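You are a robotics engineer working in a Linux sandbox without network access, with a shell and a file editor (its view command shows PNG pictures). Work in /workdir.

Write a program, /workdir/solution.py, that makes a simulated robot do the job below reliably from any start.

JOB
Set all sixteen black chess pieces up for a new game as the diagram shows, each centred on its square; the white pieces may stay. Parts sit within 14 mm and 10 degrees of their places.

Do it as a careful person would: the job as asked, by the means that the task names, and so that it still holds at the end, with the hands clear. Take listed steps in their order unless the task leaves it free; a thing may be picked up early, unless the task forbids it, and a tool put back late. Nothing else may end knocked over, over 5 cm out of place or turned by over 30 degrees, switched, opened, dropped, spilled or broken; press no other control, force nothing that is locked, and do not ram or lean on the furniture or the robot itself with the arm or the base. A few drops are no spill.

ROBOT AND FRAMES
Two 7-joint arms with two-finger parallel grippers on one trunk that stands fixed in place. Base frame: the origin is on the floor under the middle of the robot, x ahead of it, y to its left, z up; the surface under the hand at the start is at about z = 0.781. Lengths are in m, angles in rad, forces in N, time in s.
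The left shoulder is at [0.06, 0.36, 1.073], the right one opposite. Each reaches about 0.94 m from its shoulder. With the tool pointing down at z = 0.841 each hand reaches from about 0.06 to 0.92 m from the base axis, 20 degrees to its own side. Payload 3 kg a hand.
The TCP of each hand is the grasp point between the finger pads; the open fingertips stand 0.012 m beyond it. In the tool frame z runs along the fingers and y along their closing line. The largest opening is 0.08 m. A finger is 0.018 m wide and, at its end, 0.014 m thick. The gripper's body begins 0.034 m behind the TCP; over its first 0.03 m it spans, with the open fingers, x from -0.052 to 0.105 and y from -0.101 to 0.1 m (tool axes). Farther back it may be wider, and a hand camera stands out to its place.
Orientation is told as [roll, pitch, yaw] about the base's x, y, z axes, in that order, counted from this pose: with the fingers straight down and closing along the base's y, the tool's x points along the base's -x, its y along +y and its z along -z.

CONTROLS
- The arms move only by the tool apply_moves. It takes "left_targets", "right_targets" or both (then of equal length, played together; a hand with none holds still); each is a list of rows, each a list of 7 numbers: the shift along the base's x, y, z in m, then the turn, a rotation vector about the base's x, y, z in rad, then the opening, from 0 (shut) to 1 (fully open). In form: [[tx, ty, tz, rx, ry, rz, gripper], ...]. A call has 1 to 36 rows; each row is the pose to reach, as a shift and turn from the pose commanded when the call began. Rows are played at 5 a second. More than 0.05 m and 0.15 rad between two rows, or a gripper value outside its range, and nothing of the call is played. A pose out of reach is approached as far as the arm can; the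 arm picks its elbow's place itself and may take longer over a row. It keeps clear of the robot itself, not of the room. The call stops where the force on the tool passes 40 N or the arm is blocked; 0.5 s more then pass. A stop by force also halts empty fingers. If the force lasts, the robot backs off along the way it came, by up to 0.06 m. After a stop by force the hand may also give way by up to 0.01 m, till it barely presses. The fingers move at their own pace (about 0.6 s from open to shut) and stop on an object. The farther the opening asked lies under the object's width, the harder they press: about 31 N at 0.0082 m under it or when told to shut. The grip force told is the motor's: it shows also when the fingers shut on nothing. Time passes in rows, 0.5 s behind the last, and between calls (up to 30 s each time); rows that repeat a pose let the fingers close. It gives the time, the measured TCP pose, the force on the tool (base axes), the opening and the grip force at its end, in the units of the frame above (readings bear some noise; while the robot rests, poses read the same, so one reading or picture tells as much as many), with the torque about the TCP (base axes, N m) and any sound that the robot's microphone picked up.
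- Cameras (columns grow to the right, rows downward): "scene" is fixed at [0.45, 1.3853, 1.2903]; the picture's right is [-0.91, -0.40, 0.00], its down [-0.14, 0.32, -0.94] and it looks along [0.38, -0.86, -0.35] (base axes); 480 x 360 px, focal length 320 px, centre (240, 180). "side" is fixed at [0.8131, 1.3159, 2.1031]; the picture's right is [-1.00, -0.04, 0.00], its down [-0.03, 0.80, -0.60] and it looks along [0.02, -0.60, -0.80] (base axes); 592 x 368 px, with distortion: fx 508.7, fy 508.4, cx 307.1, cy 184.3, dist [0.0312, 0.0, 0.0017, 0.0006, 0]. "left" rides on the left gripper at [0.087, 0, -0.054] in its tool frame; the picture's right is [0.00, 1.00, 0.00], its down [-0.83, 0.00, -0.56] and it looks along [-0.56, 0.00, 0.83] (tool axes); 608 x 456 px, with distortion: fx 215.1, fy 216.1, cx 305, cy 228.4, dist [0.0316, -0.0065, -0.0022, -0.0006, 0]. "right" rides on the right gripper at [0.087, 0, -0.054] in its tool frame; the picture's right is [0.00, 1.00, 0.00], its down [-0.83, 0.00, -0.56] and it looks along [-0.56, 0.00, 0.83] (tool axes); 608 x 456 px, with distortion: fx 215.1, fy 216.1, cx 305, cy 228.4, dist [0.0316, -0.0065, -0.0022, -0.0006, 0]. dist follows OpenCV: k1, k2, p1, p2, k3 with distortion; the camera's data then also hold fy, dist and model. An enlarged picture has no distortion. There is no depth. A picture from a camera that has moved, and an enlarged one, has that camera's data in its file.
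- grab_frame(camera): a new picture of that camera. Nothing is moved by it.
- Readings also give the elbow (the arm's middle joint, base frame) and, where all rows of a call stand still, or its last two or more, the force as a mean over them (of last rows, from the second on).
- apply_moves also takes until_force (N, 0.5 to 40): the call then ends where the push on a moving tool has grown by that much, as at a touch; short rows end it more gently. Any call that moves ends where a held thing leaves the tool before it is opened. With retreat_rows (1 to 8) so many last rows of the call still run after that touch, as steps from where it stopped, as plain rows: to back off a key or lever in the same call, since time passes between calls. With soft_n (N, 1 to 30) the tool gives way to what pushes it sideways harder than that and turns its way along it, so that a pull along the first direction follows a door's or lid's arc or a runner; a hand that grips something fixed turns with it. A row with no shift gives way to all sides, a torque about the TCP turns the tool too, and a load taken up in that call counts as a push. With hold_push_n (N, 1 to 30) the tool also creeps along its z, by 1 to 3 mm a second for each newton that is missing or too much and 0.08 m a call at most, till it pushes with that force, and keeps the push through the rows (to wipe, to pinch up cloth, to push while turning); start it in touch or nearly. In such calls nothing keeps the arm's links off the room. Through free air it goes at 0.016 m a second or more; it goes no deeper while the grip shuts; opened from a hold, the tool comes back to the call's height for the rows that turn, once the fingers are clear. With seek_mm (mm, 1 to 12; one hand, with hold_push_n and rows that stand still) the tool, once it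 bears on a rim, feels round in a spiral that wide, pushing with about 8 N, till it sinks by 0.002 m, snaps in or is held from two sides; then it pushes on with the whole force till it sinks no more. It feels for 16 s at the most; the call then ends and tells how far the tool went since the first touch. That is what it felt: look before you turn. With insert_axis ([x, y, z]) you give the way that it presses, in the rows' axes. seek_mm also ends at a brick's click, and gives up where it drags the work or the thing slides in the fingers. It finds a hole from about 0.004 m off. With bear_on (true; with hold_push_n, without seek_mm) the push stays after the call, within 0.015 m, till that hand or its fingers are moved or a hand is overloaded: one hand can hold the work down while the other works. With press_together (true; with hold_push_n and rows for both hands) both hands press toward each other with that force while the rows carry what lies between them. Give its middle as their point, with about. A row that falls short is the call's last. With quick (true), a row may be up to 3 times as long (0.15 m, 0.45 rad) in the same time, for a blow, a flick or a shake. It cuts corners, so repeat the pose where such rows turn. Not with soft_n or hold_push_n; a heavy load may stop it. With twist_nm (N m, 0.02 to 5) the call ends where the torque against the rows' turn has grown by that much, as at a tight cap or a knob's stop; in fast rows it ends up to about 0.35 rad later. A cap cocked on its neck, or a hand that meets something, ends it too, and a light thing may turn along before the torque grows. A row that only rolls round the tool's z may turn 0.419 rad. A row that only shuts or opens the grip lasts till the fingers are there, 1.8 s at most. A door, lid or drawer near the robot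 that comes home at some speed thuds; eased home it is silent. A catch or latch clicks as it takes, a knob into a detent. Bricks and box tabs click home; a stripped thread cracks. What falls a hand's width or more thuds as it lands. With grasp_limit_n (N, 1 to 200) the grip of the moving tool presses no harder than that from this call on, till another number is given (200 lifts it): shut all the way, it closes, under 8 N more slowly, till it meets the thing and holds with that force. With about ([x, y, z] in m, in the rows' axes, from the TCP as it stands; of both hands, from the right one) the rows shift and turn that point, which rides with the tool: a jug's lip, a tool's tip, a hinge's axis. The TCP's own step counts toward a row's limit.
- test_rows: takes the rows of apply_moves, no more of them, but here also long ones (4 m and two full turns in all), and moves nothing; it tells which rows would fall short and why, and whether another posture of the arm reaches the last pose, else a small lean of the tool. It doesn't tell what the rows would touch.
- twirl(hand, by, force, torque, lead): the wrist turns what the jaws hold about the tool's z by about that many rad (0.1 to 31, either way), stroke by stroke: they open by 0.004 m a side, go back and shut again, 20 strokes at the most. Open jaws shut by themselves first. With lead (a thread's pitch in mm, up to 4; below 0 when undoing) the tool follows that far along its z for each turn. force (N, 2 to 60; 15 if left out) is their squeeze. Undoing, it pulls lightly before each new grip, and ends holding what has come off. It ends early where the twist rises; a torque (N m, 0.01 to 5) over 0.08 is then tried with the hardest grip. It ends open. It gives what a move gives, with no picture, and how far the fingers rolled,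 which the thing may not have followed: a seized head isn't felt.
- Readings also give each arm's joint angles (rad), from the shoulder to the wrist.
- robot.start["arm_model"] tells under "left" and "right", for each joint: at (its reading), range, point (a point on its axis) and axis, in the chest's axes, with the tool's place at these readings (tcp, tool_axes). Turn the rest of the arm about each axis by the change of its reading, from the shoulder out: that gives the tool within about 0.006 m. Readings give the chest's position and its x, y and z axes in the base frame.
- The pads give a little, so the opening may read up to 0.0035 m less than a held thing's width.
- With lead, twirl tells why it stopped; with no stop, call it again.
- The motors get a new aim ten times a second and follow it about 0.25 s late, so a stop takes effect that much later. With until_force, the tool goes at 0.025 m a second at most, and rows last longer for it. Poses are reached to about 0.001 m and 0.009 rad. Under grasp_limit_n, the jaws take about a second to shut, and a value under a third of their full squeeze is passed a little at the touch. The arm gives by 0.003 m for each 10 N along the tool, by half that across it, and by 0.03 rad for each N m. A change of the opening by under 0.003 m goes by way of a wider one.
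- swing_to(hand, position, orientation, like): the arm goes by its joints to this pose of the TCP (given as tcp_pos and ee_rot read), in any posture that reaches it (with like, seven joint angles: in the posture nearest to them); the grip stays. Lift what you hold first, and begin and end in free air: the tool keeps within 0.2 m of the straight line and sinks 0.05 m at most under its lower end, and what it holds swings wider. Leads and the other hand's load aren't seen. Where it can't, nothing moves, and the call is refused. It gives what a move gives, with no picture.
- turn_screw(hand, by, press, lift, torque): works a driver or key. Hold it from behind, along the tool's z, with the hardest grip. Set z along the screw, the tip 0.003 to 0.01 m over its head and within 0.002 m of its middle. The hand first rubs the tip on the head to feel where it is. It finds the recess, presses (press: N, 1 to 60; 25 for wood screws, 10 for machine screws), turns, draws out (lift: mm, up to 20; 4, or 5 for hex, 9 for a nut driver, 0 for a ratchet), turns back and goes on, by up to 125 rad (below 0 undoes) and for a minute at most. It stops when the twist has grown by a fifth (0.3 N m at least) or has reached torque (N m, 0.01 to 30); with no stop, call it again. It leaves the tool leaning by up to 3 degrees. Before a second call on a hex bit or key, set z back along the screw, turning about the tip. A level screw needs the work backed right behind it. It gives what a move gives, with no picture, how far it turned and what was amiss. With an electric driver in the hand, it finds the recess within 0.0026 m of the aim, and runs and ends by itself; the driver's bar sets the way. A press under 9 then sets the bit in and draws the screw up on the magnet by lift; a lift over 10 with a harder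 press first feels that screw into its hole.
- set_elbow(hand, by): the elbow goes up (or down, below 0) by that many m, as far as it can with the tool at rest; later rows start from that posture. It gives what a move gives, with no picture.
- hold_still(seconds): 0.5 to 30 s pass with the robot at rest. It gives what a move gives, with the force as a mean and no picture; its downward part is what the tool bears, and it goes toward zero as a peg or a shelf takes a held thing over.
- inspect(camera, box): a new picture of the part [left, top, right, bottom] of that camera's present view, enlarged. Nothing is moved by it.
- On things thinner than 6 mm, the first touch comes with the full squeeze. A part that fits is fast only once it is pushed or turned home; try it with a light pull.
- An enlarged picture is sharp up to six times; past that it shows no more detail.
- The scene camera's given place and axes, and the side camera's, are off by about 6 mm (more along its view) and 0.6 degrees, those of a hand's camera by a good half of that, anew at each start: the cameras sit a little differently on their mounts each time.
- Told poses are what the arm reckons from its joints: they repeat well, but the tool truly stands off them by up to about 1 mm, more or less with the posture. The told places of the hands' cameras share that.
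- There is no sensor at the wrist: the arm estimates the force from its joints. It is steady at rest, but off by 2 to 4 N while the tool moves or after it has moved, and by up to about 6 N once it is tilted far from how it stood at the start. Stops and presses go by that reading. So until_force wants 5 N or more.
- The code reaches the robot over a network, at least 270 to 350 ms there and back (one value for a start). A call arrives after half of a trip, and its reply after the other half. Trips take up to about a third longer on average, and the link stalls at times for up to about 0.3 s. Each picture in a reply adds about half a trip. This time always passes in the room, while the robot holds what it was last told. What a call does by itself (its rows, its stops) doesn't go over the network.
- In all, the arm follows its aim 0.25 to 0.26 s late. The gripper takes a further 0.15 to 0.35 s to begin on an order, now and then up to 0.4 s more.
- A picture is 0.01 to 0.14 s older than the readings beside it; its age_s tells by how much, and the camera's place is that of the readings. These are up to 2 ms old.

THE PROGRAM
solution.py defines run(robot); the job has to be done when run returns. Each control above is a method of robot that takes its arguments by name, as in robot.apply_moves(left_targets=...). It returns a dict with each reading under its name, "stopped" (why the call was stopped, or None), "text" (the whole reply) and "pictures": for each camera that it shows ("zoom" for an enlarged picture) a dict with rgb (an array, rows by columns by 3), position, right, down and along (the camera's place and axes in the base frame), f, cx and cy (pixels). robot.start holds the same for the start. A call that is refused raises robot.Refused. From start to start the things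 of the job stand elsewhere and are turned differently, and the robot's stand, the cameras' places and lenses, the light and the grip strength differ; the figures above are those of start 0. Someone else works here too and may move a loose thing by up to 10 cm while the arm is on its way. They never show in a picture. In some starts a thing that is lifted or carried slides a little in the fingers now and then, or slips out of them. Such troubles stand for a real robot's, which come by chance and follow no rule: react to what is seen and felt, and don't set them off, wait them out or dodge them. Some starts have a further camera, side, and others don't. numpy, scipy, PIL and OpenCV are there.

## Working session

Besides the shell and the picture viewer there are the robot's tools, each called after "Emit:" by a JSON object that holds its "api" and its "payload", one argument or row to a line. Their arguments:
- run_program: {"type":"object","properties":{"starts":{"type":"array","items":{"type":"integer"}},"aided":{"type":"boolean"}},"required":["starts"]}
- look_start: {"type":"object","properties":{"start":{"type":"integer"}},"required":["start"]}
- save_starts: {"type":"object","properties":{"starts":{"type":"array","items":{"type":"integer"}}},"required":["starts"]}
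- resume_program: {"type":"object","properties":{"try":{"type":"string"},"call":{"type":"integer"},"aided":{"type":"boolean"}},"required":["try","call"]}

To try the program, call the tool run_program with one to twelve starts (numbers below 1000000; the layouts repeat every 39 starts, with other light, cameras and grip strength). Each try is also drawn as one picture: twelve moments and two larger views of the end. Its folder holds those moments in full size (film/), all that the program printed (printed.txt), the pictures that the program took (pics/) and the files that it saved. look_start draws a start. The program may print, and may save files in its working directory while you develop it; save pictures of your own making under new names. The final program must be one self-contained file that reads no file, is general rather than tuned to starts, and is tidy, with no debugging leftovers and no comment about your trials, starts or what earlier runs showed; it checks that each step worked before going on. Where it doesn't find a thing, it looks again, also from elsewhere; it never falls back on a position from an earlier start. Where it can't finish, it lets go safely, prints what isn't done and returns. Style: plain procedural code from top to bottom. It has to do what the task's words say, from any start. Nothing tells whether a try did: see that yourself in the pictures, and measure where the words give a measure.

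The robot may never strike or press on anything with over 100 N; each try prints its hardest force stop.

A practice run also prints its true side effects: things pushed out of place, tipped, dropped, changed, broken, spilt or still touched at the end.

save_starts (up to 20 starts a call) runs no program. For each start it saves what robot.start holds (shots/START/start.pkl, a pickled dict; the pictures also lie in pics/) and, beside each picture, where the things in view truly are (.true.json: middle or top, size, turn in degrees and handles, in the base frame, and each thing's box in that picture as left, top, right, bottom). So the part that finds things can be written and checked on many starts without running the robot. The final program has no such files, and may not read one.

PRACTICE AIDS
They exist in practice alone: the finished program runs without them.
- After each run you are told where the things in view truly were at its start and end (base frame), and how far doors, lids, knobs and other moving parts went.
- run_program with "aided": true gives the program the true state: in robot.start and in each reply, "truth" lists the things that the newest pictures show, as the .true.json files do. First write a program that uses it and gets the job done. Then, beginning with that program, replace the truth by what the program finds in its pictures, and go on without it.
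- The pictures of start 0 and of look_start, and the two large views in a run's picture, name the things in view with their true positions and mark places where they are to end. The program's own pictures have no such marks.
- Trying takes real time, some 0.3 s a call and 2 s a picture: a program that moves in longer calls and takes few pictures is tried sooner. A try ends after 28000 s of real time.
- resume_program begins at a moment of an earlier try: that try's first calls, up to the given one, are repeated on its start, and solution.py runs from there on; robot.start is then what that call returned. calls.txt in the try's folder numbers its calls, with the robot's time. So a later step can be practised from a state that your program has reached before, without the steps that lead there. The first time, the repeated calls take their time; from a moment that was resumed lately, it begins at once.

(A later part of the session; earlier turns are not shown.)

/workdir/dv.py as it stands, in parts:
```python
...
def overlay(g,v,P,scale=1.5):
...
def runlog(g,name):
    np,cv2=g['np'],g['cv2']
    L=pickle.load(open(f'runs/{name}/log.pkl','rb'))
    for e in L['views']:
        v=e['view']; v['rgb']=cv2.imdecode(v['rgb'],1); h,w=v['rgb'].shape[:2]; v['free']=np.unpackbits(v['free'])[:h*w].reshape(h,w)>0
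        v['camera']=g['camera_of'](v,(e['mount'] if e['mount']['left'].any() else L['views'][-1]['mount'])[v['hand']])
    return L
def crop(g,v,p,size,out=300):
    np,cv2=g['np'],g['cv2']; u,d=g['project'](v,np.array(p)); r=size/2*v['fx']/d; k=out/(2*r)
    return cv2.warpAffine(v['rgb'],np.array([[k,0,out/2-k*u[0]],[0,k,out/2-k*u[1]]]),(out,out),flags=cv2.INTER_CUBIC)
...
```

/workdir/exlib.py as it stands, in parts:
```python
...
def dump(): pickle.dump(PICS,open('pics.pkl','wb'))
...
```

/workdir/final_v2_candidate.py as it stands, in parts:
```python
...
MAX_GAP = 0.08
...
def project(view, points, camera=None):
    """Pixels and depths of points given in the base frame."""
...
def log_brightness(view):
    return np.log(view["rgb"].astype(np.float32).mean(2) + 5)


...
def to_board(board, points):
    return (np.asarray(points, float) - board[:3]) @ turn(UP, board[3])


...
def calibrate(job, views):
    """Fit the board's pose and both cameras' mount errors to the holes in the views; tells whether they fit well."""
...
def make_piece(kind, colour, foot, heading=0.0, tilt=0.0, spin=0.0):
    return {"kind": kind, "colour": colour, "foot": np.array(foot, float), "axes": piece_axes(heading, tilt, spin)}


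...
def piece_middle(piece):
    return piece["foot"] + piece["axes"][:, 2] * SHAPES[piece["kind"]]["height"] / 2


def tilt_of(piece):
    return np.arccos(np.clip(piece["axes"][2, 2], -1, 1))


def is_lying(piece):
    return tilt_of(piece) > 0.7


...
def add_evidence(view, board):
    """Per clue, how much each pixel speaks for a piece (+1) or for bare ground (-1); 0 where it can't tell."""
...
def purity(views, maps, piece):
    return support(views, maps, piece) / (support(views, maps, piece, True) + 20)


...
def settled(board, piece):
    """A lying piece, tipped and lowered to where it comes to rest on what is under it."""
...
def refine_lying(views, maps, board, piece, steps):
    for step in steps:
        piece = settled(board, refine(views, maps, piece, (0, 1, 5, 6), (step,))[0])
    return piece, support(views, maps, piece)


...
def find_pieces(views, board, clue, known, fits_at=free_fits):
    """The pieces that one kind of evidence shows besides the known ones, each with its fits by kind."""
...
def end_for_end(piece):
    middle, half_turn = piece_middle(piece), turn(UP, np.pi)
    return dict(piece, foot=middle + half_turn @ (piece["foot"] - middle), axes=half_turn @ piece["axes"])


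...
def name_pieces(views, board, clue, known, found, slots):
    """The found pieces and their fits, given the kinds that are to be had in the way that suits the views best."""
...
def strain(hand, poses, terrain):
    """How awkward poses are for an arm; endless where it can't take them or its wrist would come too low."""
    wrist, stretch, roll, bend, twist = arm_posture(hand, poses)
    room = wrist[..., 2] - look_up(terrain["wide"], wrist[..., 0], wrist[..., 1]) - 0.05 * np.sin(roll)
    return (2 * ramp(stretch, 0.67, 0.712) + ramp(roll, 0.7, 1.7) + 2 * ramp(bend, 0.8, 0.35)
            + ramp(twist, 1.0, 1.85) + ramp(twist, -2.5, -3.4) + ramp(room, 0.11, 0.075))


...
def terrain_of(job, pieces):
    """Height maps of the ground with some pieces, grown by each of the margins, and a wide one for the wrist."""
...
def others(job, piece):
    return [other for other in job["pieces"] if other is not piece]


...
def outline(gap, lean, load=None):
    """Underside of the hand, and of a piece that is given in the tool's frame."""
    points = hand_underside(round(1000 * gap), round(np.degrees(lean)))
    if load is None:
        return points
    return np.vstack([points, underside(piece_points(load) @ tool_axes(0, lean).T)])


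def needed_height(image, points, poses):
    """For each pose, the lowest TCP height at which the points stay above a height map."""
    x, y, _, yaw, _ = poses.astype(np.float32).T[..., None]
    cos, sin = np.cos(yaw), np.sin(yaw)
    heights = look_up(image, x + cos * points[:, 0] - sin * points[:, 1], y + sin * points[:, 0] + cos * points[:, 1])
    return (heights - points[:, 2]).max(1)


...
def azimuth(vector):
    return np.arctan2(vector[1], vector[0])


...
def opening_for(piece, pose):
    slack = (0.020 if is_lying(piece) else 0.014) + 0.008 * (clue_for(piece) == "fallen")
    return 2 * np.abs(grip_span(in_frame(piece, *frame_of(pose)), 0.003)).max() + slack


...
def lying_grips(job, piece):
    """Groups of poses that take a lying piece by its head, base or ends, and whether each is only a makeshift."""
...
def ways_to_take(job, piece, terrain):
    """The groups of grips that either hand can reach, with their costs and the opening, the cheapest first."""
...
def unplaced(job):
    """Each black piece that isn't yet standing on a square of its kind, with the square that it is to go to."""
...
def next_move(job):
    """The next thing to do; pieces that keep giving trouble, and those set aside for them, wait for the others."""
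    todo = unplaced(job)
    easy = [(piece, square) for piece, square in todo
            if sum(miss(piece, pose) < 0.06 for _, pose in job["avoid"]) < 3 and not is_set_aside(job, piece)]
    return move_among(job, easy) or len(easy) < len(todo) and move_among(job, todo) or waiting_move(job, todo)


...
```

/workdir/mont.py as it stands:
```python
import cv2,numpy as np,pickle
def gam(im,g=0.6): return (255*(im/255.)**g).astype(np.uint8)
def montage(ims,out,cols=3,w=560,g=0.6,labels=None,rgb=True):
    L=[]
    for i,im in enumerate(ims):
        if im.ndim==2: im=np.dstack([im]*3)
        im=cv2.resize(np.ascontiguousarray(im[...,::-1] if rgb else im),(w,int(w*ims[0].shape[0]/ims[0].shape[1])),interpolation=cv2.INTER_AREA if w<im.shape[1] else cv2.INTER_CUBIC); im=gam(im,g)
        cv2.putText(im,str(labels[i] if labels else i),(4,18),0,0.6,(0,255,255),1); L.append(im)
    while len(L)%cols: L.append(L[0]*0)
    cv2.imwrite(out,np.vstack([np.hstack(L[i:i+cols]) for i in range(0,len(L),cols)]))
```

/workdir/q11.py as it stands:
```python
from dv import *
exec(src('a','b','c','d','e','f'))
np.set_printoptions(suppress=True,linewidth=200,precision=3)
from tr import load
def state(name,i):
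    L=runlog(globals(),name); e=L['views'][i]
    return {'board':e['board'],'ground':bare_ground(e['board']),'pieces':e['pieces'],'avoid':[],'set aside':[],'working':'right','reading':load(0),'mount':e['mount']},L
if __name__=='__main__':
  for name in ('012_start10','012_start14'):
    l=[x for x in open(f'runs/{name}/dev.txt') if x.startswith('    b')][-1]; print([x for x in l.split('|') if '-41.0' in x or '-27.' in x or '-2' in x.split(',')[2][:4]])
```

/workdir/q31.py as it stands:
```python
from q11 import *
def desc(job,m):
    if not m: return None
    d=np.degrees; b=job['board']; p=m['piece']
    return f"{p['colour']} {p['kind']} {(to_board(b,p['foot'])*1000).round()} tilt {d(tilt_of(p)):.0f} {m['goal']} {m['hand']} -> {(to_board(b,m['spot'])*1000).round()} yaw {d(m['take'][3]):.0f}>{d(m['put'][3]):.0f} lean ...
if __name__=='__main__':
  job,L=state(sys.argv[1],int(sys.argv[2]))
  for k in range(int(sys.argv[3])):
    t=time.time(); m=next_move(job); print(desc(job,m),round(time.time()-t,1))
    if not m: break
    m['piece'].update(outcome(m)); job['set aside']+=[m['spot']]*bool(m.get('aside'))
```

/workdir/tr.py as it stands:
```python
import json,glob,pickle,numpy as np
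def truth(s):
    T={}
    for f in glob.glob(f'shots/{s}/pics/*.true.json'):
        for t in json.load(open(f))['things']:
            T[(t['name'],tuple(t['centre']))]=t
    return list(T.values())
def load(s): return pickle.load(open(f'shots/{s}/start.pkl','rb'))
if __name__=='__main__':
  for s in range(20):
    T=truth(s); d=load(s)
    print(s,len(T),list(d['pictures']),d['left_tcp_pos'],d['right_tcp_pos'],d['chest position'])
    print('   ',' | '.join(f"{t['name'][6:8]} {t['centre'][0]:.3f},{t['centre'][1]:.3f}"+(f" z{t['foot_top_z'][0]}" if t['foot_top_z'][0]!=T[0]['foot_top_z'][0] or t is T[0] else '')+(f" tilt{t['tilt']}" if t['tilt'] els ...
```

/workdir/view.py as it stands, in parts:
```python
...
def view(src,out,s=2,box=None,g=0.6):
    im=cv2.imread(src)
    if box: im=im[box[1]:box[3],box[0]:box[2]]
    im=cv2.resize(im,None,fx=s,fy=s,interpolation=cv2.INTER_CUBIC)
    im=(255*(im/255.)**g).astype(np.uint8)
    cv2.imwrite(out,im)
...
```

```bash
cd /workdir; cat > r5.py <<'E'
from q31 import *
job,L=state('028_start137',86)
b=job['board']
blk=[p for p in job['pieces'] if p['colour']=='black']
for p,s in unplaced(job): print(p['kind'],to_board(b,p['foot']).round(3),np.degrees(tilt_of(p)).round())
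# put all else on squares
for p,s in unplaced(job):
    if not is_lying(p): p.update(make_piece(p['kind'],'black',s))
piece,sq=unplaced(job)[0]
terrain=terrain_of(job,others(job,piece))
for poses,mk in lying_grips(job,piece):
    op=min(opening_for(piece,poses[0]),MAX_GAP)
    for hand in ('right',):
        st=strain(hand,poses,terrain); st2=strain(hand,poses+(0,0,.09,0,0),terrain)
        nh=needed_height(terrain['maps'][0],outline(op,poses[0,4]),poses)-poses[:,2]
        print(mk,poses[1,:3].round(3),np.degrees(poses[1,3:]).round(),round(op,3),st.round(1),st2.round(1),nh.round(4))
print([ (w['hand'],w['costs'].min(),w['makeshift']) for w in ways_to_take(job,piece,terrain)])
print(desc(job,next_move(job)))
E
python r5.py
```

```text
pawn [ 0.024 -0.317 -0.027] 100.0
[]
None
```

```bash
cd /workdir; grep -nE "confirm" runs/028_start146/dev.txt | grep brook | cut -c1-200; cat dv.py | head -60
```

```text
5:    confirm v8 True shift [-0.4  0.8] purity 0.87 stray 38 brook [-189.1, -43.5, 0.0] tilt 0  TRUE black rook d [-1.3  0.3 -0.5] yaw -118.0 tilt 0
8:    confirm v9 True shift [-0.8  0. ] purity 0.87 stray 54 brook [-189.8, -189.0, 0.0] tilt 0  TRUE black rook d [-1.8  0.8 -0.5] yaw -118.0 tilt 0
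56:    confirm v35 True shift [0.  0.7] purity 0.90 stray 0 brook [-24.7, 84.2, 0.0] tilt 0  TRUE black rook d [-1.2  0.4 -0.5] yaw 136.0 tilt 0
65:    confirm v52 True shift [-4.5  4.6] purity 0.97 stray 226 brook [-439.8, 48.1, -26.4] tilt 95 az -140  TRUE black rook d [-5.4  4.2  0.3] yaw 118.0 tilt 95
67:    confirm v53 True shift [-0.1  0.2] purity 0.97 stray 55 brook [-439.9, 48.3, -26.4] tilt 95 az -138  TRUE black rook d [-4.9  3.7  0.3] yaw 118.0 tilt 95
75:    confirm v70 True shift [-6.4  7.2] purity 0.97 stray 113 brook [-438.7, 46.1, -26.4] tilt 95 az -140  TRUE black rook d [-5.9  5.2  0.3] yaw 114.0 tilt 95
77:    confirm v71 True shift [0. 0.] purity 0.97 stray 68 brook [-438.7, 46.1, -26.4] tilt 95 az -140  TRUE black rook d [-5.9  5.2  0.3] yaw 114.0 tilt 95
85:    confirm v88 True shift [-4.5  4. ] purity 0.97 stray 117 brook [-437.3, 46.0, -26.4] tilt 95 az -144  TRUE black rook d [-4.9  4.4  0.3] yaw 109.0 tilt 95
87:    confirm v89 True shift [0. 0.] purity 0.97 stray 52 brook [-437.3, 46.0, -26.4] tilt 95 az -144  TRUE black rook d [-4.9  4.4  0.3] yaw 109.0 tilt 95
126:    confirm v118 True shift [-3.7  4.1] purity 0.97 stray 145 brook [-436.1, 43.2, -26.4] tilt 95 az -147  TRUE black rook d [-5.2  4.4  0.3] yaw 103.0 tilt 95
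135:    confirm v135 True shift [-4.4  6.9] purity 0.96 stray 26 brook [-433.5, 39.7, -26.4] tilt 95 az -150  TRUE black rook d [-4.6  4.9  0.3] yaw -11.0 tilt 95
137:    confirm v136 False shift [-0.3  0.5] purity 0.97 stray 165 brook [-433.8, 40.2, -26.4] tilt 95 az -148  TRUE black rook d [-4.5  4.7  0.3] yaw -11.0 tilt 95
143:    confirm v153 True shift [-3.2  2.7] purity 0.96 stray 82 brook [-433.2, 38.2, -26.4] tilt 95 az -154  TRUE black rook d [-5.   4.9  0.3] yaw -11.0 tilt 95
152:    confirm v170 True shift [-11.1   9.8] purity 0.98 stray 0 brook [-490.4, 32.8, -26.4] tilt 95 az 10  TRUE black rook d [-10.6   8.8   0.3] yaw 90.0 tilt 95
154:    confirm v171 True shift [ 1.5 -0.7] purity 0.98 stray 0 brook [-488.9, 32.1, -26.4] tilt 95 az 10  TRUE black rook d [-9.1  8.1  0.3] yaw 90.0 tilt 95
157:    confirm v172 True shift [-1.1  0.4] purity 0.93 stray 6 brook [-190.1, 189.4, 0.0] tilt 0  TRUE black rook d [-0.2 -1.2 -0.5] yaw 12.0 tilt 0
import glob,pickle,time,sys,json
from tr import truth
from mont import montage,gam
def src(*names): return '\n'.join(open(f).read() for f in sorted(glob.glob('src/*.py')) if not names or f[4] in names)
STARTS=[4,8,13,22,23,25,28,35]
def survey(g,s,raw=False):
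    d=pickle.load(open(glob.glob(f'runs/006_start{s}/survey.pkl')[0],'rb'))
    np=g['np']; job={'mount':{h:np.zeros(6) for h in g['HANDS']},'board':d['board']}; V=[]
    for sh in d['shots']:
        job['reading']=sh['reading']
        if sh['box'] or raw: V.append(g['make_view'](job,sh['hand'],sh['picture']))
    return job,V
def overlay(g,v,P,scale=1.5):
    np,cv2=g['np'],g['cv2']
    im=cv2.resize(gam(v['rgb']),None,fx=scale,fy=scale)
    for p in P:
        m=g['cover'](v,[p]); cs,_=cv2.findContours(cv2.resize(m,None,fx=scale,fy=scale,interpolation=0),cv2.RETR_LIST,cv2.CHAIN_APPROX_NONE)
        cv2.drawContours(im,cs,-1,(255,0,0) if p['colour']=='black' else (0,120,255),1)
        u=g['project'](v,p['foot'])[0]*scale
        if abs(u).max()<3000: cv2.putText(im,'N' if p['kind']=='knight' else p['kind'][0].upper(),(int(u[0]),int(u[1])),0,0.45,(0,255,0),1)
    return im
def compare(g,P,T):
    np=g['np']; out=[]; worst=0
    for t in T:
        d=[np.linalg.norm(g['piece_middle'](p)-t['centre']) for p in P]; p=P[int(np.argmin(d))]; e=min(d)*1000; tl=np.degrees(g['tilt_of'](p))
        yaw=np.degrees(np.arctan2(p['axes'][1,0],p['axes'][0,0])); dy=(yaw-t['yaw']+180)%360-180
        if p['kind']!=t['name'][6:] or e>2.5 or abs(tl-t['tilt'])>3 or t['tilt']>5 or (p['kind']=='knight' and abs(dy)>5): out.append(f"{t['name'][6:]}->{p['kind']} e{e:.1f} tilt{t['tilt']}/{tl:.0f}"+(f" dyaw{dy:.0f}" if p['kind']=='knight' else ''))
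        else: worst=max(worst,e)
    return f'n{len(P)} worst {worst:.1f} '+' | '.join(out)
def runlog(g,name):
    np,cv2=g['np'],g['cv2']
    L=pickle.load(open(f'runs/{name}/log.pkl','rb'))
    for e in L['views']:
        v=e['view']; v['rgb']=cv2.imdecode(v['rgb'],1); h,w=v['rgb'].shape[:2]; v['free']=np.unpackbits(v['free'])[:h*w].reshape(h,w)>0
        v['camera']=g['camera_of'](v,(e['mount'] if e['mount']['left'].any() else L['views'][-1]['mount'])[v['hand']])
    return L
def crop(g,v,p,size,out=300):
    np,cv2=g['np'],g['cv2']; u,d=g['project'](v,np.array(p)); r=size/2*v['fx']/d; k=out/(2*r)
    return cv2.warpAffine(v['rgb'],np.array([[k,0,out/2-k*u[0]],[0,k,out/2-k*u[1]]]),(out,out),flags=cv2.INTER_CUBIC)
def logsurvey(g,name,k=0):
    np=g['np']; L=runlog(g,name); a,z=L['surveys'][k]; E=L['views'][a:z]; V=[e['view'] for e in E]
    job={'board':E[0]['board'].copy(),'mount':E[0]['mount']}; g['calibrate'](job,V); b=job['board']
    for v in V: g['add_evidence'](v,b)
    T=E[-1]['truth']; T=T['things'] if isinstance(T,dict) else T
    return job,V,T
```

```bash
cd /workdir; cat > r6.py <<'E'
from q11 import *
L=runlog(globals(),'028_start146')
ims=[]
for i in (52,70,135,170):
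    e=L['views'][i]; v=e['view']; b=e['board']; add_evidence(v,b)
    p=[p for p in L['views'][i+1]['pieces'] if is_lying(p) and p['kind']=='rook'] or [p for p in e['pieces'] if is_lying(p)]
    p=p[0]
    maps=[v['fallen']]
    a=refine_lying([v],maps,b,p,(0.003,0.0015,0.0007)); f=refine_lying([v],maps,b,settled(b,end_for_end(p)),(0.005,0.003,0.0015,0.0007))
    print(i,a[1],f[1])
    c=piece_middle(p)
    o=overlay(globals(),v,[a[0]],1.0)
    ims+=[crop(globals(),dict(v,rgb=o),c,0.14),crop(globals(),dict(v,rgb=np.repeat(((v['fallen']+1)*127).astype(np.uint8)[...,None],3,2)),c,0.14)]
im=np.vstack([np.hstack(ims[0::2]),np.hstack(ims[1::2])])
cv2.imwrite('m.png',im[...,::-1])
E
python r6.py
```

```text
52 997.4730361958374 1057.9898124427632
70 993.011921400592 1066.2461671724288
135 978.0918519590681 1084.3258910603222
170 1003.720099900346 1058.2051240377486
```

View /workdir/m.png

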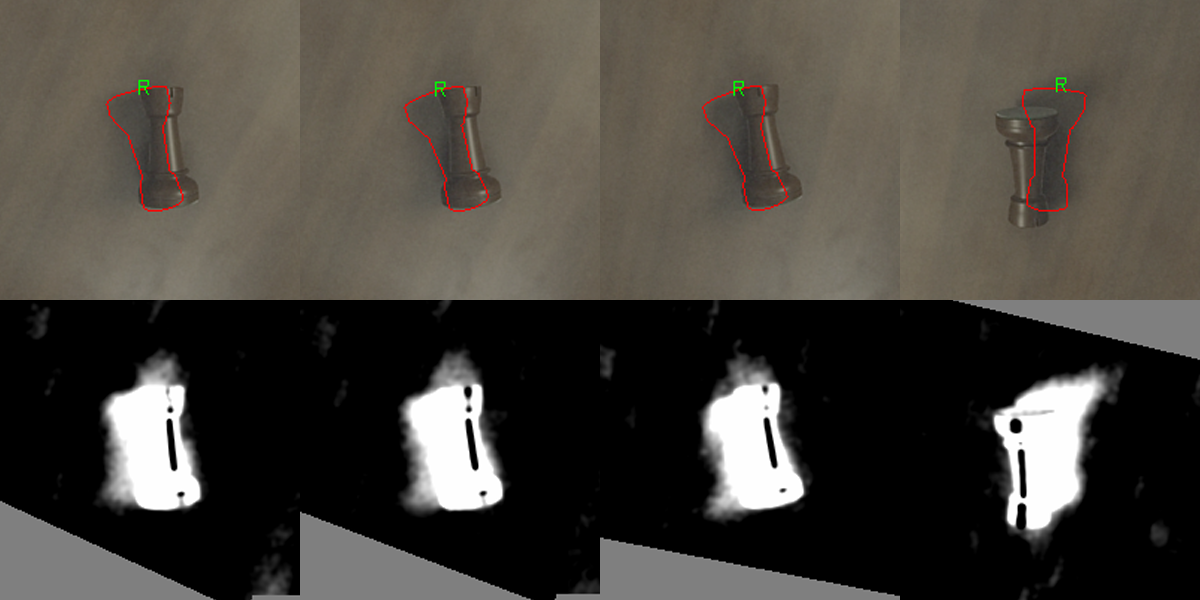

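```bash
cd /workdir; cat > r7.py <<'E'
from q11 import *
import os
S=[]
for f in sorted(glob.glob('runs/*/log.pkl')):
    name=f.split('/')[1]
    d=open(f'runs/{name}/dev.txt').read() if os.path.exists(f'runs/{name}/dev.txt') else ''
    import re
    if not re.search(r', -2\d\.\d\] tilt (8|9|10)\d',d): continue
    try: L=runlog(globals(),name)
    except Exception as ex: print(name,ex); continue
    n=0
    for k,(a,z) in enumerate(L['surveys']):
        T=L['views'][z-1].get('truth') if z>a else None
        if not T: continue
        T=T['things'] if isinstance(T,dict) else T
        seen={}
        for e in L['views'][a:z]:
            t=e.get('truth'); t=t['things'] if isinstance(t,dict) else t
            for x in t or []:
                if 'black' in x['name'] and 0.74<x['centre'][2]<0.775: seen[x['name']]=x
        if seen:
            n+=1; print(name,k,a,z,[(x['name'],x['centre'],x['yaw']) for x in seen.values()])
E
python r7.py 2>&1 | cut -c1-200
```

```text
012_start12 1 8 24 [('black pawn', [0.439, 0.064, 0.76], 177.0)]
012_start14 1 8 24 [('black pawn', [0.807, -0.31, 0.76], -104.0)]
012_start14 2 27 43 [('black pawn', [0.807, -0.31, 0.76], -104.0)]
012_start14 3 81 97 [('black pawn', [0.807, -0.31, 0.76], -104.0)]
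012_start14 4 97 113 [('black pawn', [0.807, -0.31, 0.76], -104.0)]
012_start14 5 113 129 [('black pawn', [0.807, -0.31, 0.76], -104.0)]
012_start14 6 129 145 [('black pawn', [0.807, -0.31, 0.76], -104.0)]
012_start14 7 145 161 [('black pawn', [0.807, -0.31, 0.76], -104.0)]
012_start14 8 161 177 [('black pawn', [0.807, -0.31, 0.76], -104.0)]
012_start14 9 177 193 [('black pawn', [0.807, -0.31, 0.76], -104.0)]
012_start15 1 8 24 [('black rook', [0.468, 0.132, 0.762], -89.0)]
028_start137 2 40 56 [('black pawn', [0.803, -0.411, 0.76], 71.0)]
028_start137 3 67 83 [('black pawn', [0.803, -0.411, 0.76], 71.0)]
028_start137 4 87 103 [('black pawn', [0.803, -0.411, 0.76], 71.0)]
028_start137 5 103 119 [('black pawn', [0.803, -0.411, 0.76], 71.0)]
028_start137 6 119 135 [('black pawn', [0.803, -0.411, 0.76], 71.0)]
028_start137 7 135 151 [('black pawn', [0.803, -0.411, 0.76], 71.0)]
028_start137 8 151 167 [('black pawn', [0.803, -0.411, 0.76], 71.0)]
028_start137 9 167 183 [('black pawn', [0.803, -0.411, 0.76], 71.0)]
028_start137 10 183 199 [('black pawn', [0.803, -0.411, 0.76], 71.0)]
028_start137 11 199 215 [('black pawn', [0.803, -0.411, 0.76], 71.0)]
028_start137 12 215 231 [('black pawn', [0.803, -0.411, 0.76], 71.0)]
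028_start137 13 231 247 [('black pawn', [0.803, -0.411, 0.76], 71.0)]
028_start146 2 36 52 [('black rook', [0.345, 0.026, 0.762], 118.0)]
028_start146 3 54 70 [('black rook', [0.347, 0.023, 0.762], 114.0)]
028_start146 4 72 88 [('black rook', [0.346, 0.025, 0.762], 109.0)]
028_start146 5 90 106 [('black rook', [0.347, 0.024, 0.762], 103.0)]
028_start146 6 119 135 [('black rook', [0.348, 0.021, 0.762], -11.0)]
028_start146 7 137 153 [('black rook', [0.348, 0.021, 0.762], -11.0)]
028_start146 8 154 170 [('black rook', [0.346, 0.028, 0.762], 90.0)]
```

```bash
cd /workdir; cat > r8.py <<'E'
from q11 import *
CASES=[('012_start12',1,[0.439,0.064,0.76],'pawn'),('012_start14',1,[0.807,-0.31,0.76],'pawn'),('012_start15',1,[0.468,0.132,0.762],'rook'),('028_start137',2,[0.803,-0.411,0.76],'pawn'),('028_start146',2,[0.345,0.026,0.762],'rook'),('028_start146',6,[0.348,0.021,0.762],'rook')]
out=[]
for name,k,c,kind in CASES:
    L=runlog(globals(),name); a,z=L['surveys'][k]; E=L['views'][a:z]; V=[e['view'] for e in E]
    job={'board':E[0]['board'].copy(),'mount':E[0]['mount']}; calibrate(job,V)
    close=[]
    for e in L['views'][z:z+2]:
        u,d=project(e['view'],np.array(c))
        if d<0.25 and 0<u[0]<600 and 0<u[1]<400: close.append(e['view'])
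    out.append(dict(name=name,k=k,c=np.array(c),kind=kind,V=V,board=job['board'],close=close))
    print(name,len(close))
pickle.dump(out,open('fallen.pkl','wb'))
E
python r8.py; cat > r9.py <<'E'
from q11 import *
C=pickle.load(open('fallen.pkl','rb'))
rows=[]
for c in C:
    vs=[]
    for v in c['V']+c['close']:
        u,d=project(v,c['c']); h,w=v['free'].shape
        if 20<u[0]<w-20 and 20<u[1]<h-20 and v['free'][int(u[1]),int(u[0])]: vs.append((d,v))
    vs.sort(key=lambda x:x[0]); print(c['name'],len(vs),[round(float(d),2) for d,_ in vs])
    row=[]
    for d,v in vs[:3]:
        add_evidence(v,c['board'])
        g=lambda im: crop(globals(),dict(v,rgb=np.repeat((np.clip((im+1)*127,0,255)).astype(np.uint8)[...,None],3,2)),c['c'],0.11,160)
        row+=[crop(globals(),dict(v,rgb=gam(v['rgb'])),c['c'],0.11,160),g(v['fallen'])]
        lv=log_brightness(v); det=cv2.GaussianBlur(np.abs(cv2.GaussianBlur(lv,(0,0),1.0)-cv2.GaussianBlur(lv,(0,0),3.0)),(0,0),1.5)
        row+=[g(det/0.02-1)]
    while len(row)<9: row.append(np.zeros_like(row[0]))
    rows.append(np.hstack(row))
cv2.imwrite('m.png',np.vstack(rows)[...,::-1])
E
python r9.py
```

```text
012_start12 2
012_start14 0
012_start15 2
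028_start137 0
028_start146 2
028_start146 2
012_start12 9 [0.2, 0.21, 0.21, 0.22, 0.22, 0.26, 0.27, 0.3, 0.32]
012_start14 7 [0.27, 0.33, 0.43, 0.44, 0.45, 0.5, 0.54]
012_start15 10 [0.22, 0.23, 0.23, 0.24, 0.25, 0.28, 0.28, 0.31, 0.34, 0.42]
028_start137 8 [0.31, 0.32, 0.36, 0.46, 0.47, 0.49, 0.51, 0.57]
028_start146 6 [0.22, 0.22, 0.22, 0.23, 0.25, 0.26]
028_start146 6 [0.22, 0.22, 0.25, 0.26, 0.28, 0.3]
```

View /workdir/m.png

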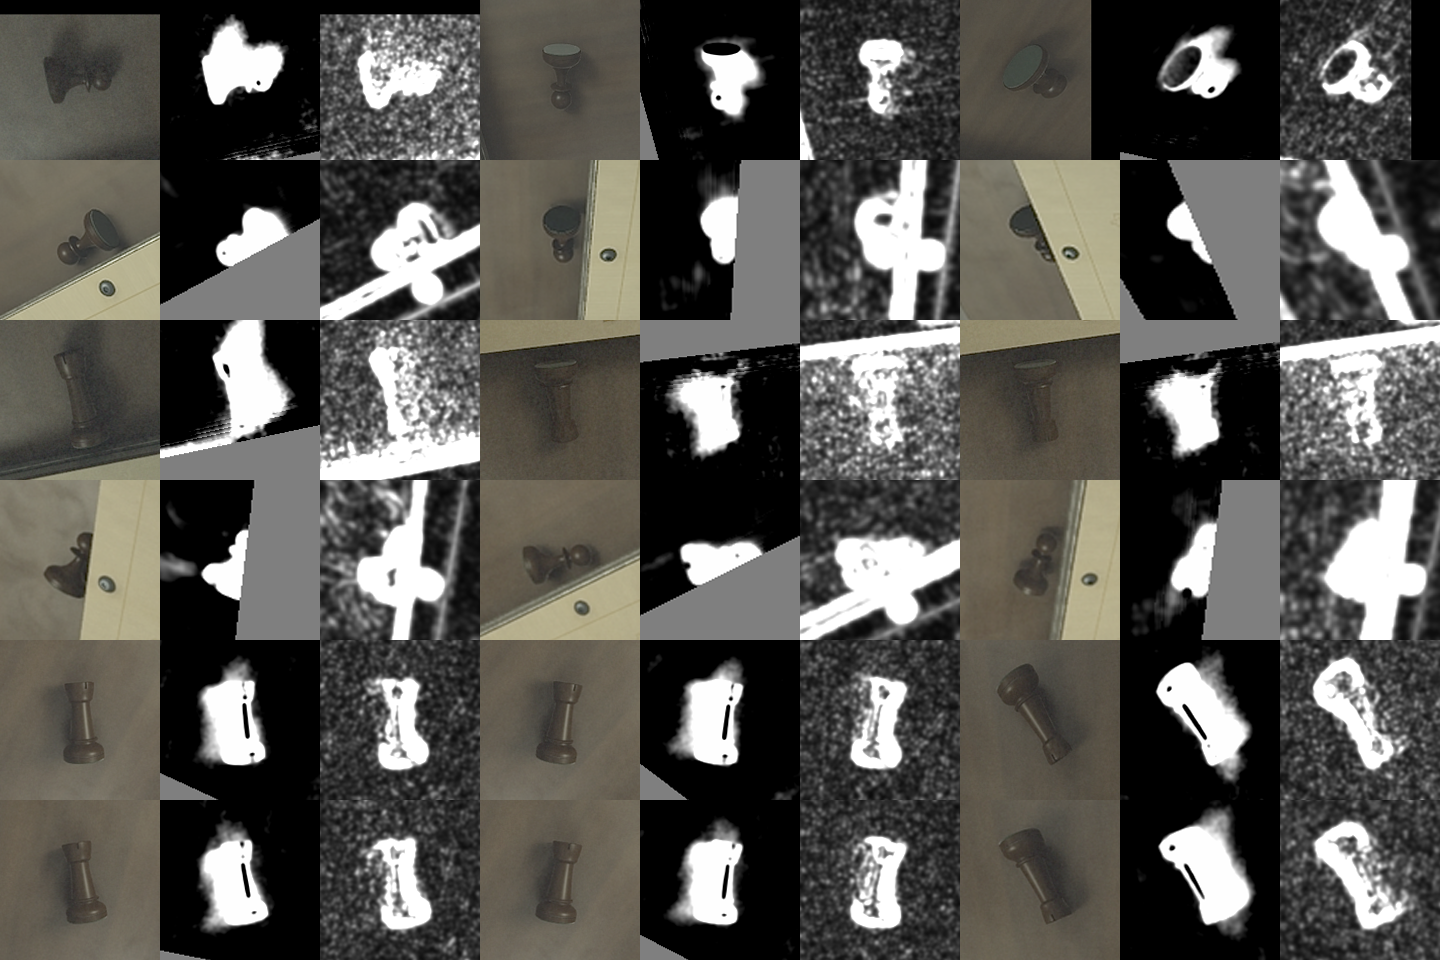

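```bash
cd /workdir; cat > r10.py <<'E'
from q11 import *
C=pickle.load(open('fallen.pkl','rb'))
old=table_evidence
def variant(thr,w,close,mode):
    def f(view,board,off):
        dark=old(view,board,off); table=dark!=0
        if table.sum()<50: return dark
        lv=np.sqrt(view['rgb'].astype(np.float32).mean(2))
        det=cv2.GaussianBlur(np.abs(cv2.GaussianBlur(lv,(0,0),1.0)-cv2.GaussianBlur(lv,(0,0),2.5)),(0,0),1.5)
        sharp=np.clip((det/np.median(det[table])-thr)/w,-1,1)
        if close: sharp=cv2.morphologyEx(sharp,cv2.MORPH_CLOSE,np.ones((close,close)))
        if mode=='mean': e=(dark+sharp)/2
        else: e=np.minimum(cv2.morphologyEx(dark,cv2.MORPH_CLOSE,np.ones((9,9))),np.maximum(sharp,-0.3))
        return np.where(table,e,0).astype(np.float32)
    return f
V={'old':old,'m2.0':variant(2.0,.5,9,'mean'),'m2.5':variant(2.5,.7,9,'mean'),'m2.0c0':variant(2.0,.5,0,'mean'),'n2.0':variant(2.0,.5,9,'min')}
for nm in sys.argv[1:]:
    table_evidence=V[nm]; print(nm)
    for c in C:
        b=c['board']
        for v in c['V']+c['close']: add_evidence(v,b)
        found=find_pieces(c['V'],b,'fallen',[]); 
        P=[p for p,_ in name_pieces(c['V'],b,'fallen',[],found,[c['kind']])]
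        s=f"  {c['name']} n{len(found)}"
        for p in P:
            s+=f" d {((piece_middle(p)-c['c'])*1000).round()} az {np.degrees(azimuth(p['axes'][:,2])):.0f} pur {purity(c['V'],[v['fallen'] for v in c['V']],p):.2f}"
            for v in c['close'][:1]:
                q,_=refine_lying([v],[v['fallen']],b,p,(0.003,0.0015,0.0007,0.0003))
                s+=f" | close d {((piece_middle(q)-c['c'])*1000).round()} az {np.degrees(azimuth(q['axes'][:,2])):.0f} pur {purity([v],[v['fallen']],q):.2f}"
        print(s,flush=True)
E
python r10.py old m2.0 m2.0c0 > o1.txt 2>&1 & python r10.py m2.5 n2.0 > o2.txt 2>&1; wait; cat o1.txt o2.txt
```

```text
old
  012_start12 n1 d [-5.  6. -0.] az 83 pur 0.76 | close d [-7.  8. -0.] az 83 pur 0.92
  012_start14 n2 d [-347.  366.   12.] az 0 pur 0.76
  012_start15 n1 d [-10.   1.   0.] az 175 pur 0.61 | close d [-10.   9.   0.] az 175 pur 0.90
  028_start137 n1 d [-1. -1. -0.] az 166 pur 0.96
  028_start146 n1 d [-4.  5.  0.] az -153 pur 0.76 | close d [-5.  4.  0.] az -140 pur 0.97
  028_start146 n1 d [-3.  6.  0.] az -168 pur 0.73 | close d [-5.  4.  0.] az -151 pur 0.96
m2.0
  012_start12 n1 d [-5.  6. -0.] az 83 pur 0.76 | close d [-7.  8. -0.] az 83 pur 0.92
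  012_start14 n2 d [-347.  366.   12.] az 0 pur 0.76
  012_start15 n1 d [-10.   1.   0.] az 175 pur 0.61 | close d [-10.   9.   0.] az 175 pur 0.90
  028_start137 n1 d [-1. -1. -0.] az 166 pur 0.96
  028_start146 n1 d [-4.  5.  0.] az -153 pur 0.76 | close d [-5.  4.  0.] az -140 pur 0.97
  028_start146 n1 d [-3.  6.  0.] az -168 pur 0.73 | close d [-5.  4.  0.] az -151 pur 0.96
m2.0c0
  012_start12 n1 d [-5.  6. -0.] az 83 pur 0.76 | close d [-7.  8. -0.] az 83 pur 0.92
  012_start14 n2 d [-347.  366.   12.] az 0 pur 0.76
  012_start15 n1 d [-10.   1.   0.] az 175 pur 0.61 | close d [-10.   9.   0.] az 175 pur 0.90
  028_start137 n1 d [-1. -1. -0.] az 166 pur 0.96
  028_start146 n1 d [-4.  5.  0.] az -153 pur 0.76 | close d [-5.  4.  0.] az -140 pur 0.97
  028_start146 n1 d [-3.  6.  0.] az -168 pur 0.73 | close d [-5.  4.  0.] az -151 pur 0.96
m2.5
  012_start12 n1 d [-5.  6. -0.] az 83 pur 0.76 | close d [-7.  8. -0.] az 83 pur 0.92
  012_start14 n2 d [-347.  366.   12.] az 0 pur 0.76
  012_start15 n1 d [-10.   1.   0.] az 175 pur 0.61 | close d [-10.   9.   0.] az 175 pur 0.90
  028_start137 n1 d [-1. -1. -0.] az 166 pur 0.96
  028_start146 n1 d [-4.  5.  0.] az -153 pur 0.76 | close d [-5.  4.  0.] az -140 pur 0.97
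  028_start146 n1 d [-3.  6.  0.] az -168 pur 0.73 | close d [-5.  4.  0.] az -151 pur 0.96
n2.0
  012_start12 n1 d [-5.  6. -0.] az 83 pur 0.76 | close d [-7.  8. -0.] az 83 pur 0.92
  012_start14 n2 d [-347.  366.   12.] az 0 pur 0.76
  012_start15 n1 d [-10.   1.   0.] az 175 pur 0.61 | close d [-10.   9.   0.] az 175 pur 0.90
  028_start137 n1 d [-1. -1. -0.] az 166 pur 0.96
  028_start146 n1 d [-4.  5.  0.] az -153 pur 0.76 | close d [-5.  4.  0.] az -140 pur 0.97
  028_start146 n1 d [-3.  6.  0.] az -168 pur 0.73 | close d [-5.  4.  0.] az -151 pur 0.96
```

```bash
cd /workdir; sed -i 's/    table_evidence=V\[nm\]; print(nm)/    import q11; q11.table_evidence=V[nm]; print(nm)/; s/found,\[c\[.kind.\]\])/found,[c["kind"]]*max(1,len(found)))/' r10.py
python r10.py m2.0 m2.0c0 > o1.txt 2>&1 & python r10.py m2.5 n2.0 > o2.txt 2>&1; wait; cat o1.txt o2.txt; grep -m3 -A1 SURVEY runs/012_start14/dev.txt | cut -c1-900
```

```text
m2.0
  012_start12 n1 d [-1.  2. -0.] az 79 pur 0.91 | close d [-5.  6. -0.] az 86 pur 0.97
  012_start14 n2 d [-347.  366.   12.] az 0 pur 1.00 d [-1. -0. -0.] az 3 pur 0.99
  012_start15 n1 d [-5. -0.  0.] az 180 pur 0.95 | close d [-3.  0.  0.] az -178 pur 0.95
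  028_start137 n1 d [-1. -2. -0.] az 166 pur 0.99
  028_start146 n1 d [-2. -2.  0.] az -138 pur 0.93 | close d [-1. -1.  0.] az -142 pur 0.98
  028_start146 n1 d [-1.  1.  0.] az -158 pur 0.94 | close d [-2. -0.  0.] az -152 pur 0.98
m2.0c0
  012_start12 n1 d [-1.  1. -0.] az 79 pur 0.82 | close d [-2.  4. -0.] az 81 pur 0.96
  012_start14 n2 d [-347.  366.   12.] az 0 pur 1.00 d [-1.  1. -0.] az 7 pur 0.99
  012_start15 n1 d [-2. -1.  0.] az 180 pur 0.81 | close d [-2.  0.  0.] az -178 pur 0.71
  028_start137 n1 d [-1. -2. -0.] az 166 pur 0.99
  028_start146 n1 d [-1. -3.  0.] az -139 pur 0.90 | close d [-1. -2.  0.] az -139 pur 0.98
  028_start146 n1 d [-1. -2.  0.] az -152 pur 0.92 | close d [-1. -2.  0.] az -150 pur 0.98
m2.5
  012_start12 n1 d [-1.  1. -0.] az 81 pur 0.87 | close d [-3.  4. -0.] az 86 pur 0.96
  012_start14 n2 d [-347.  366.   12.] az 0 pur 1.00 d [-1.  1. -0.] az 5 pur 0.99
  012_start15 n1 d [-2. -0.  0.] az -178 pur 0.89 | close d [-2.  0.  0.] az -178 pur 0.76
  028_start137 n1 d [-1. -2. -0.] az 166 pur 0.99
  028_start146 n1 d [-1. -2.  0.] az -141 pur 0.90 | close d [-1. -2.  0.] az -139 pur 0.98
  028_start146 n1 d [-1. -2.  0.] az -153 pur 0.91 | close d [-1. -2.  0.] az -149 pur 0.98
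n2.0
  012_start12 n1 d [-2.  2. -0.] az 79 pur 0.67 | close d [-4.  7. -0.] az 88 pur 0.83
  012_start14 n2 d [-347.  366.   12.] az 0 pur 0.91 d [-1.  1. -0.] az 4 pur 0.95
  012_start15 n1 d [-4. -1.  0.] az 180 pur 0.70 | close d [-7. -0.  0.] az 180 pur 0.54
  028_start137 n1 d [-1. -1. -0.] az 166 pur 0.98
  028_start146 n1 d [-0. -1.  0.] az 31 pur 0.94 | close d [1. 0. 0.] az 31 pur 0.98
  028_start146 n1 d [-0. -0.  0.] az 21 pur 0.95 | close d [-1.  0.  0.] az 18 pur 0.98
[36s #20] SURVEY True views 0.. board [ 0.8    0.001  0.791 -0.   ] cpu 15 black 16 todo 16
    bqueen [28.7, -34.2, 0.0] tilt 0 | bbishop [33.3, 29.1, 0.0] tilt 0 | brook [-11.0, 86.8, 0.0] tilt 0 | brook [-232.3, 0.1, 4.6] tilt 95 az 177 | bking [-162.2, 128.7, 0.0] tilt 0 | bbishop [-168.5, -83.2, 0.0] tilt 0 | bknight [-102.9, -117.1, 0.0] tilt 0 az -26 | bknight [-27.7, 191.6, 0.0] tilt 0 az -83 | bpawn [-64.2, 136.7, 0.0] tilt 0 | bpawn [-87.8, 91.5, 0.0] tilt 0 | bpawn [-97.3, 195.9, 0.0] tilt 0 | bpawn [-83.0, -184.0, 0.0] tilt 0 | bpawn [-28.3, -194.0, 0.0] tilt 0 | bpawn [0.2, -139.2, 0.0] tilt 0 | bpawn [-28.1, -38.5, 0.0] tilt 0 | bpawn [-56.2, 22.3, 0.0] tilt 0 | wknight [71.0, -121.5, 0.0] tilt 0 az -47 | wknight [82.5, 82.5, 0.0] tilt 0 az -14 | wpawn [137.5, -133.0, 0.0] tilt 0 | wpawn [-75.5, -24.0, 0.0] tilt 0 | wpawn [135.5, 82.5, 0.0] tilt 0 | wpawn [-27.5, -82.0, 0.0] tilt 0 | wpawn [132.5, -79.5, 0.0] tilt 0 | wpawn [137.5, 27.0, 0.0] tilt 0
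--
[194s #82] SURVEY True views 8.. board [0.799 0.002 0.791 0.001] cpu 47 black 16 todo 16
    bqueen [28.7, -34.2, 0.0] tilt 0 | bknight [-27.3, 191.4, 0.0] tilt 0 az -79 | bbishop [33.3, 29.2, 0.0] tilt 0 | bking [-162.5, 128.4, 0.0] tilt 0 | brook [-11.0, 86.8, 0.0] tilt 0 | brook [-232.8, 0.1, 4.6] tilt 95 az 177 | bknight [-101.9, -117.7, 0.0] tilt 0 az -24 | bbishop [-168.5, -83.3, 0.0] tilt 0 | bpawn [-87.8, 91.5, 0.0] tilt 0 | bpawn [-97.3, 196.0, 0.0] tilt 0 | bpawn [-28.3, -194.0, 0.0] tilt 0 | bpawn [-82.4, -184.6, 0.0] tilt 0 | bpawn [-56.5, 22.4, 0.0] tilt 0 | bpawn [-179.5, -141.9, 13.5] tilt 100 az 7 | bpawn [-339.4, 54.8, -41.0] tilt 0 | bpawn [-15.1, -311.8, -27.5] tilt 100 az 5 | wknight [82.5, 82.0, 0.0] tilt 0 az -16 | wknight [71.0, -120.5, 0.0] tilt 0 az -47 | wpawn [137.5, -133.0, 0.0] tilt 0 | wpawn [-27.0, -82.0, 0.0] tilt 0 | wpawn [-75.0, -24.0, 0.0] tilt 0 | wpawn [135.5, 82.5, 0.0] tilt 0 | wpawn [134.0, -79.5, 0.0] tilt 0 | wpawn [138.0, 28.5, 0.0
--
[332s #132] SURVEY True views 27.. board [0.799 0.002 0.791 0.002] cpu 36 black 16 todo 16
    bqueen [28.4, -34.2, 0.0] tilt 0 | brook [-232.0, 0.7, 4.6] tilt 95 az 175 | brook [-11.0, 87.1, 0.0] tilt 0 | bbishop [33.0, 29.2, 0.0] tilt 0 | bking [-162.2, 128.7, 0.0] tilt 0 | bknight [-27.2, 191.2, 0.0] tilt 0 az -85 | bknight [-102.1, -117.6, 0.0] tilt 0 az -24 | bbishop [-168.5, -83.6, 0.0] tilt 0 | bpawn [-88.1, 91.2, 0.0] tilt 0 | bpawn [-82.5, -184.5, 0.0] tilt 0 | bpawn [-28.2, -194.3, 0.0] tilt 0 | bpawn [-97.3, 196.6, 0.0] tilt 0 | bpawn [-56.5, 22.4, 0.0] tilt 0 | bpawn [-180.2, -141.9, 13.5] tilt 100 az 7 | bpawn [-16.3, -312.5, -27.5] tilt 100 az 4 | bpawn [-339.2, 54.5, -41.0] tilt 0 | wknight [70.5, -121.5, 0.0] tilt 0 az -47 | wknight [82.0, 82.0, 0.0] tilt 0 az -16 | wpawn [137.5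, -133.0, 0.0] tilt 0 | wpawn [-75.0, -24.0, 0.0] tilt 0 | wpawn [135.5, 82.5, 0.0] tilt 0 | wpawn [-27.0, -82.0, 0.0] tilt 0 | wpawn [133.5, -79.5, 0.0] tilt 0 | wpawn [136.5, 28.5, 0.0
```

```bash
cd /workdir; python - <<'E'
s=open('r10.py').read()
s=s.replace("def variant(thr,w,close,mode):","def variant(thr,w,close,mode,er=0,fl=-0.3):")
s=s.replace("        if mode=='mean'","        if er: sharp=cv2.erode(sharp,np.ones((er,er)))\n        if mode=='mean'")
s=s.replace("np.maximum(sharp,-0.3)","np.maximum(sharp,fl)")
s=s.replace("'n2.0':","'a':variant(2.0,.5,9,'mean',5),'b':variant(2.0,.5,11,'mean',7),'c':variant(2.5,.7,11,'mean',5),'d':variant(2.2,.7,9,'min',3,0.001),'e':variant(2.5,.7,11,'min',0,-0.1),'f':variant(2.2,.7,11,'min',5,0.001),'n2.0':")
open('r10.py','w').write(s)
E
python r10.py a b c > o1.txt 2>&1 & python r10.py d e f > o2.txt 2>&1; wait; cat o1.txt o2.txt
```

```text
a
  012_start12 n1 d [-1.  2. -0.] az 79 pur 0.86 | close d [-3.  4. -0.] az 84 pur 0.96
  012_start14 n2 d [-347.  366.   12.] az 0 pur 0.99 d [-1.  0. -0.] az 6 pur 0.99
  012_start15 n1 d [-3. -0.  0.] az 180 pur 0.91 | close d [-1.  0.  0.] az 180 pur 0.89
  028_start137 n1 d [-1. -2. -0.] az 166 pur 0.99
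  028_start146 n1 d [-1. -1.  0.] az 30 pur 0.97 | close d [ 0. -1.  0.] az 32 pur 0.98
  028_start146 n1 d [-1. -0.  0.] az -153 pur 0.87 | close d [-2. -1.  0.] az -153 pur 0.98
b
  012_start12 n1 d [-1.  2. -0.] az 80 pur 0.85 | close d [-4.  4. -0.] az 84 pur 0.96
  012_start14 n2 d [-347.  366.   12.] az 0 pur 0.98 d [-1.  1. -0.] az 5 pur 0.98
  012_start15 n1 d [-4. -0.  0.] az 180 pur 0.88 | close d [0. 1. 0.] az 180 pur 0.92
  028_start137 n1 d [-1. -2. -0.] az 166 pur 0.99
  028_start146 n1 d [-0. -1.  0.] az 32 pur 0.97 | close d [ 0. -1.  0.] az 29 pur 0.98
  028_start146 n1 d [-0.  1.  0.] az 23 pur 0.98 | close d [-1. -0.  0.] az 19 pur 0.98
c
  012_start12 n1 d [-1.  1. -0.] az 81 pur 0.82 | close d [-3.  3. -0.] az 84 pur 0.96
  012_start14 n2 d [-347.  366.   12.] az 0 pur 0.98 d [-1.  1. -0.] az 6 pur 0.99
  012_start15 n1 d [-2. -0.  0.] az 180 pur 0.81 | close d [1. 1. 0.] az 178 pur 0.66
  028_start137 n1 d [-2. -2. -0.] az 166 pur 0.99
  028_start146 n1 d [-1. -1.  0.] az 30 pur 0.96 | close d [-0. -1.  0.] az 29 pur 0.98
  028_start146 n1 d [-0. -0.  0.] az 23 pur 0.98 | close d [-0. -0.  0.] az 18 pur 0.98
d
  012_start12 n1 d [-1.  1. -0.] az 79 pur 0.67 | close d [-3.  7. -0.] az 86 pur 0.83
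  012_start14 n2 d [-347.  366.   12.] az 0 pur 0.90 d [-1.  1. -0.] az 4 pur 0.95
  012_start15 n1 d [-2. -1.  0.] az 179 pur 0.68 | close d [-7.  1.  0.] az -178 pur 0.41
  028_start137 n1 d [-1. -1. -0.] az 166 pur 0.98
  028_start146 n1 d [-0. -1.  0.] az 31 pur 0.98 | close d [ 1. -1.  0.] az 31 pur 0.98
  028_start146 n1 d [-0. -0.  0.] az 21 pur 0.97 | close d [-0. -1.  0.] az 19 pur 0.98
e
  012_start12 n1 d [-1.  1. -0.] az 79 pur 0.65 | close d [-3.  7. -0.] az 87 pur 0.82
  012_start14 n2 d [-347.  366.   12.] az 0 pur 0.90 d [-1.  1. -0.] az 4 pur 0.95
  012_start15 n1 d [-2. -1.  0.] az 180 pur 0.65 | close d [-7. -0.  0.] az 180 pur 0.31
  028_start137 n1 d [-1. -1. -0.] az 166 pur 0.98
  028_start146 n1 d [-0. -1.  0.] az 31 pur 0.95 | close d [ 1. -1.  0.] az 31 pur 0.98
  028_start146 n1 d [-0. -0.  0.] az 21 pur 0.96 | close d [-0. -0.  0.] az 21 pur 0.98
f
  012_start12 n1 d [-1.  1. -0.] az 79 pur 0.66 | close d [-3.  7. -0.] az 86 pur 0.82
  012_start14 n2 d [-347.  366.   12.] az 0 pur 0.90 d [-1.  1. -0.] az 4 pur 0.95
  012_start15 n1 d [-2. -1.  0.] az 177 pur 0.67 | close d [-7.  2.  0.] az -179 pur 0.43
  028_start137 n1 d [-1. -1. -0.] az 166 pur 0.98
  028_start146 n1 d [ 0. -1.  0.] az 32 pur 0.98 | close d [ 1. -1.  0.] az 32 pur 0.98
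  028_start146 n1 d [-0. -0.  0.] az 21 pur 0.97 | close d [-0. -0.  0.] az 19 pur 0.98
```

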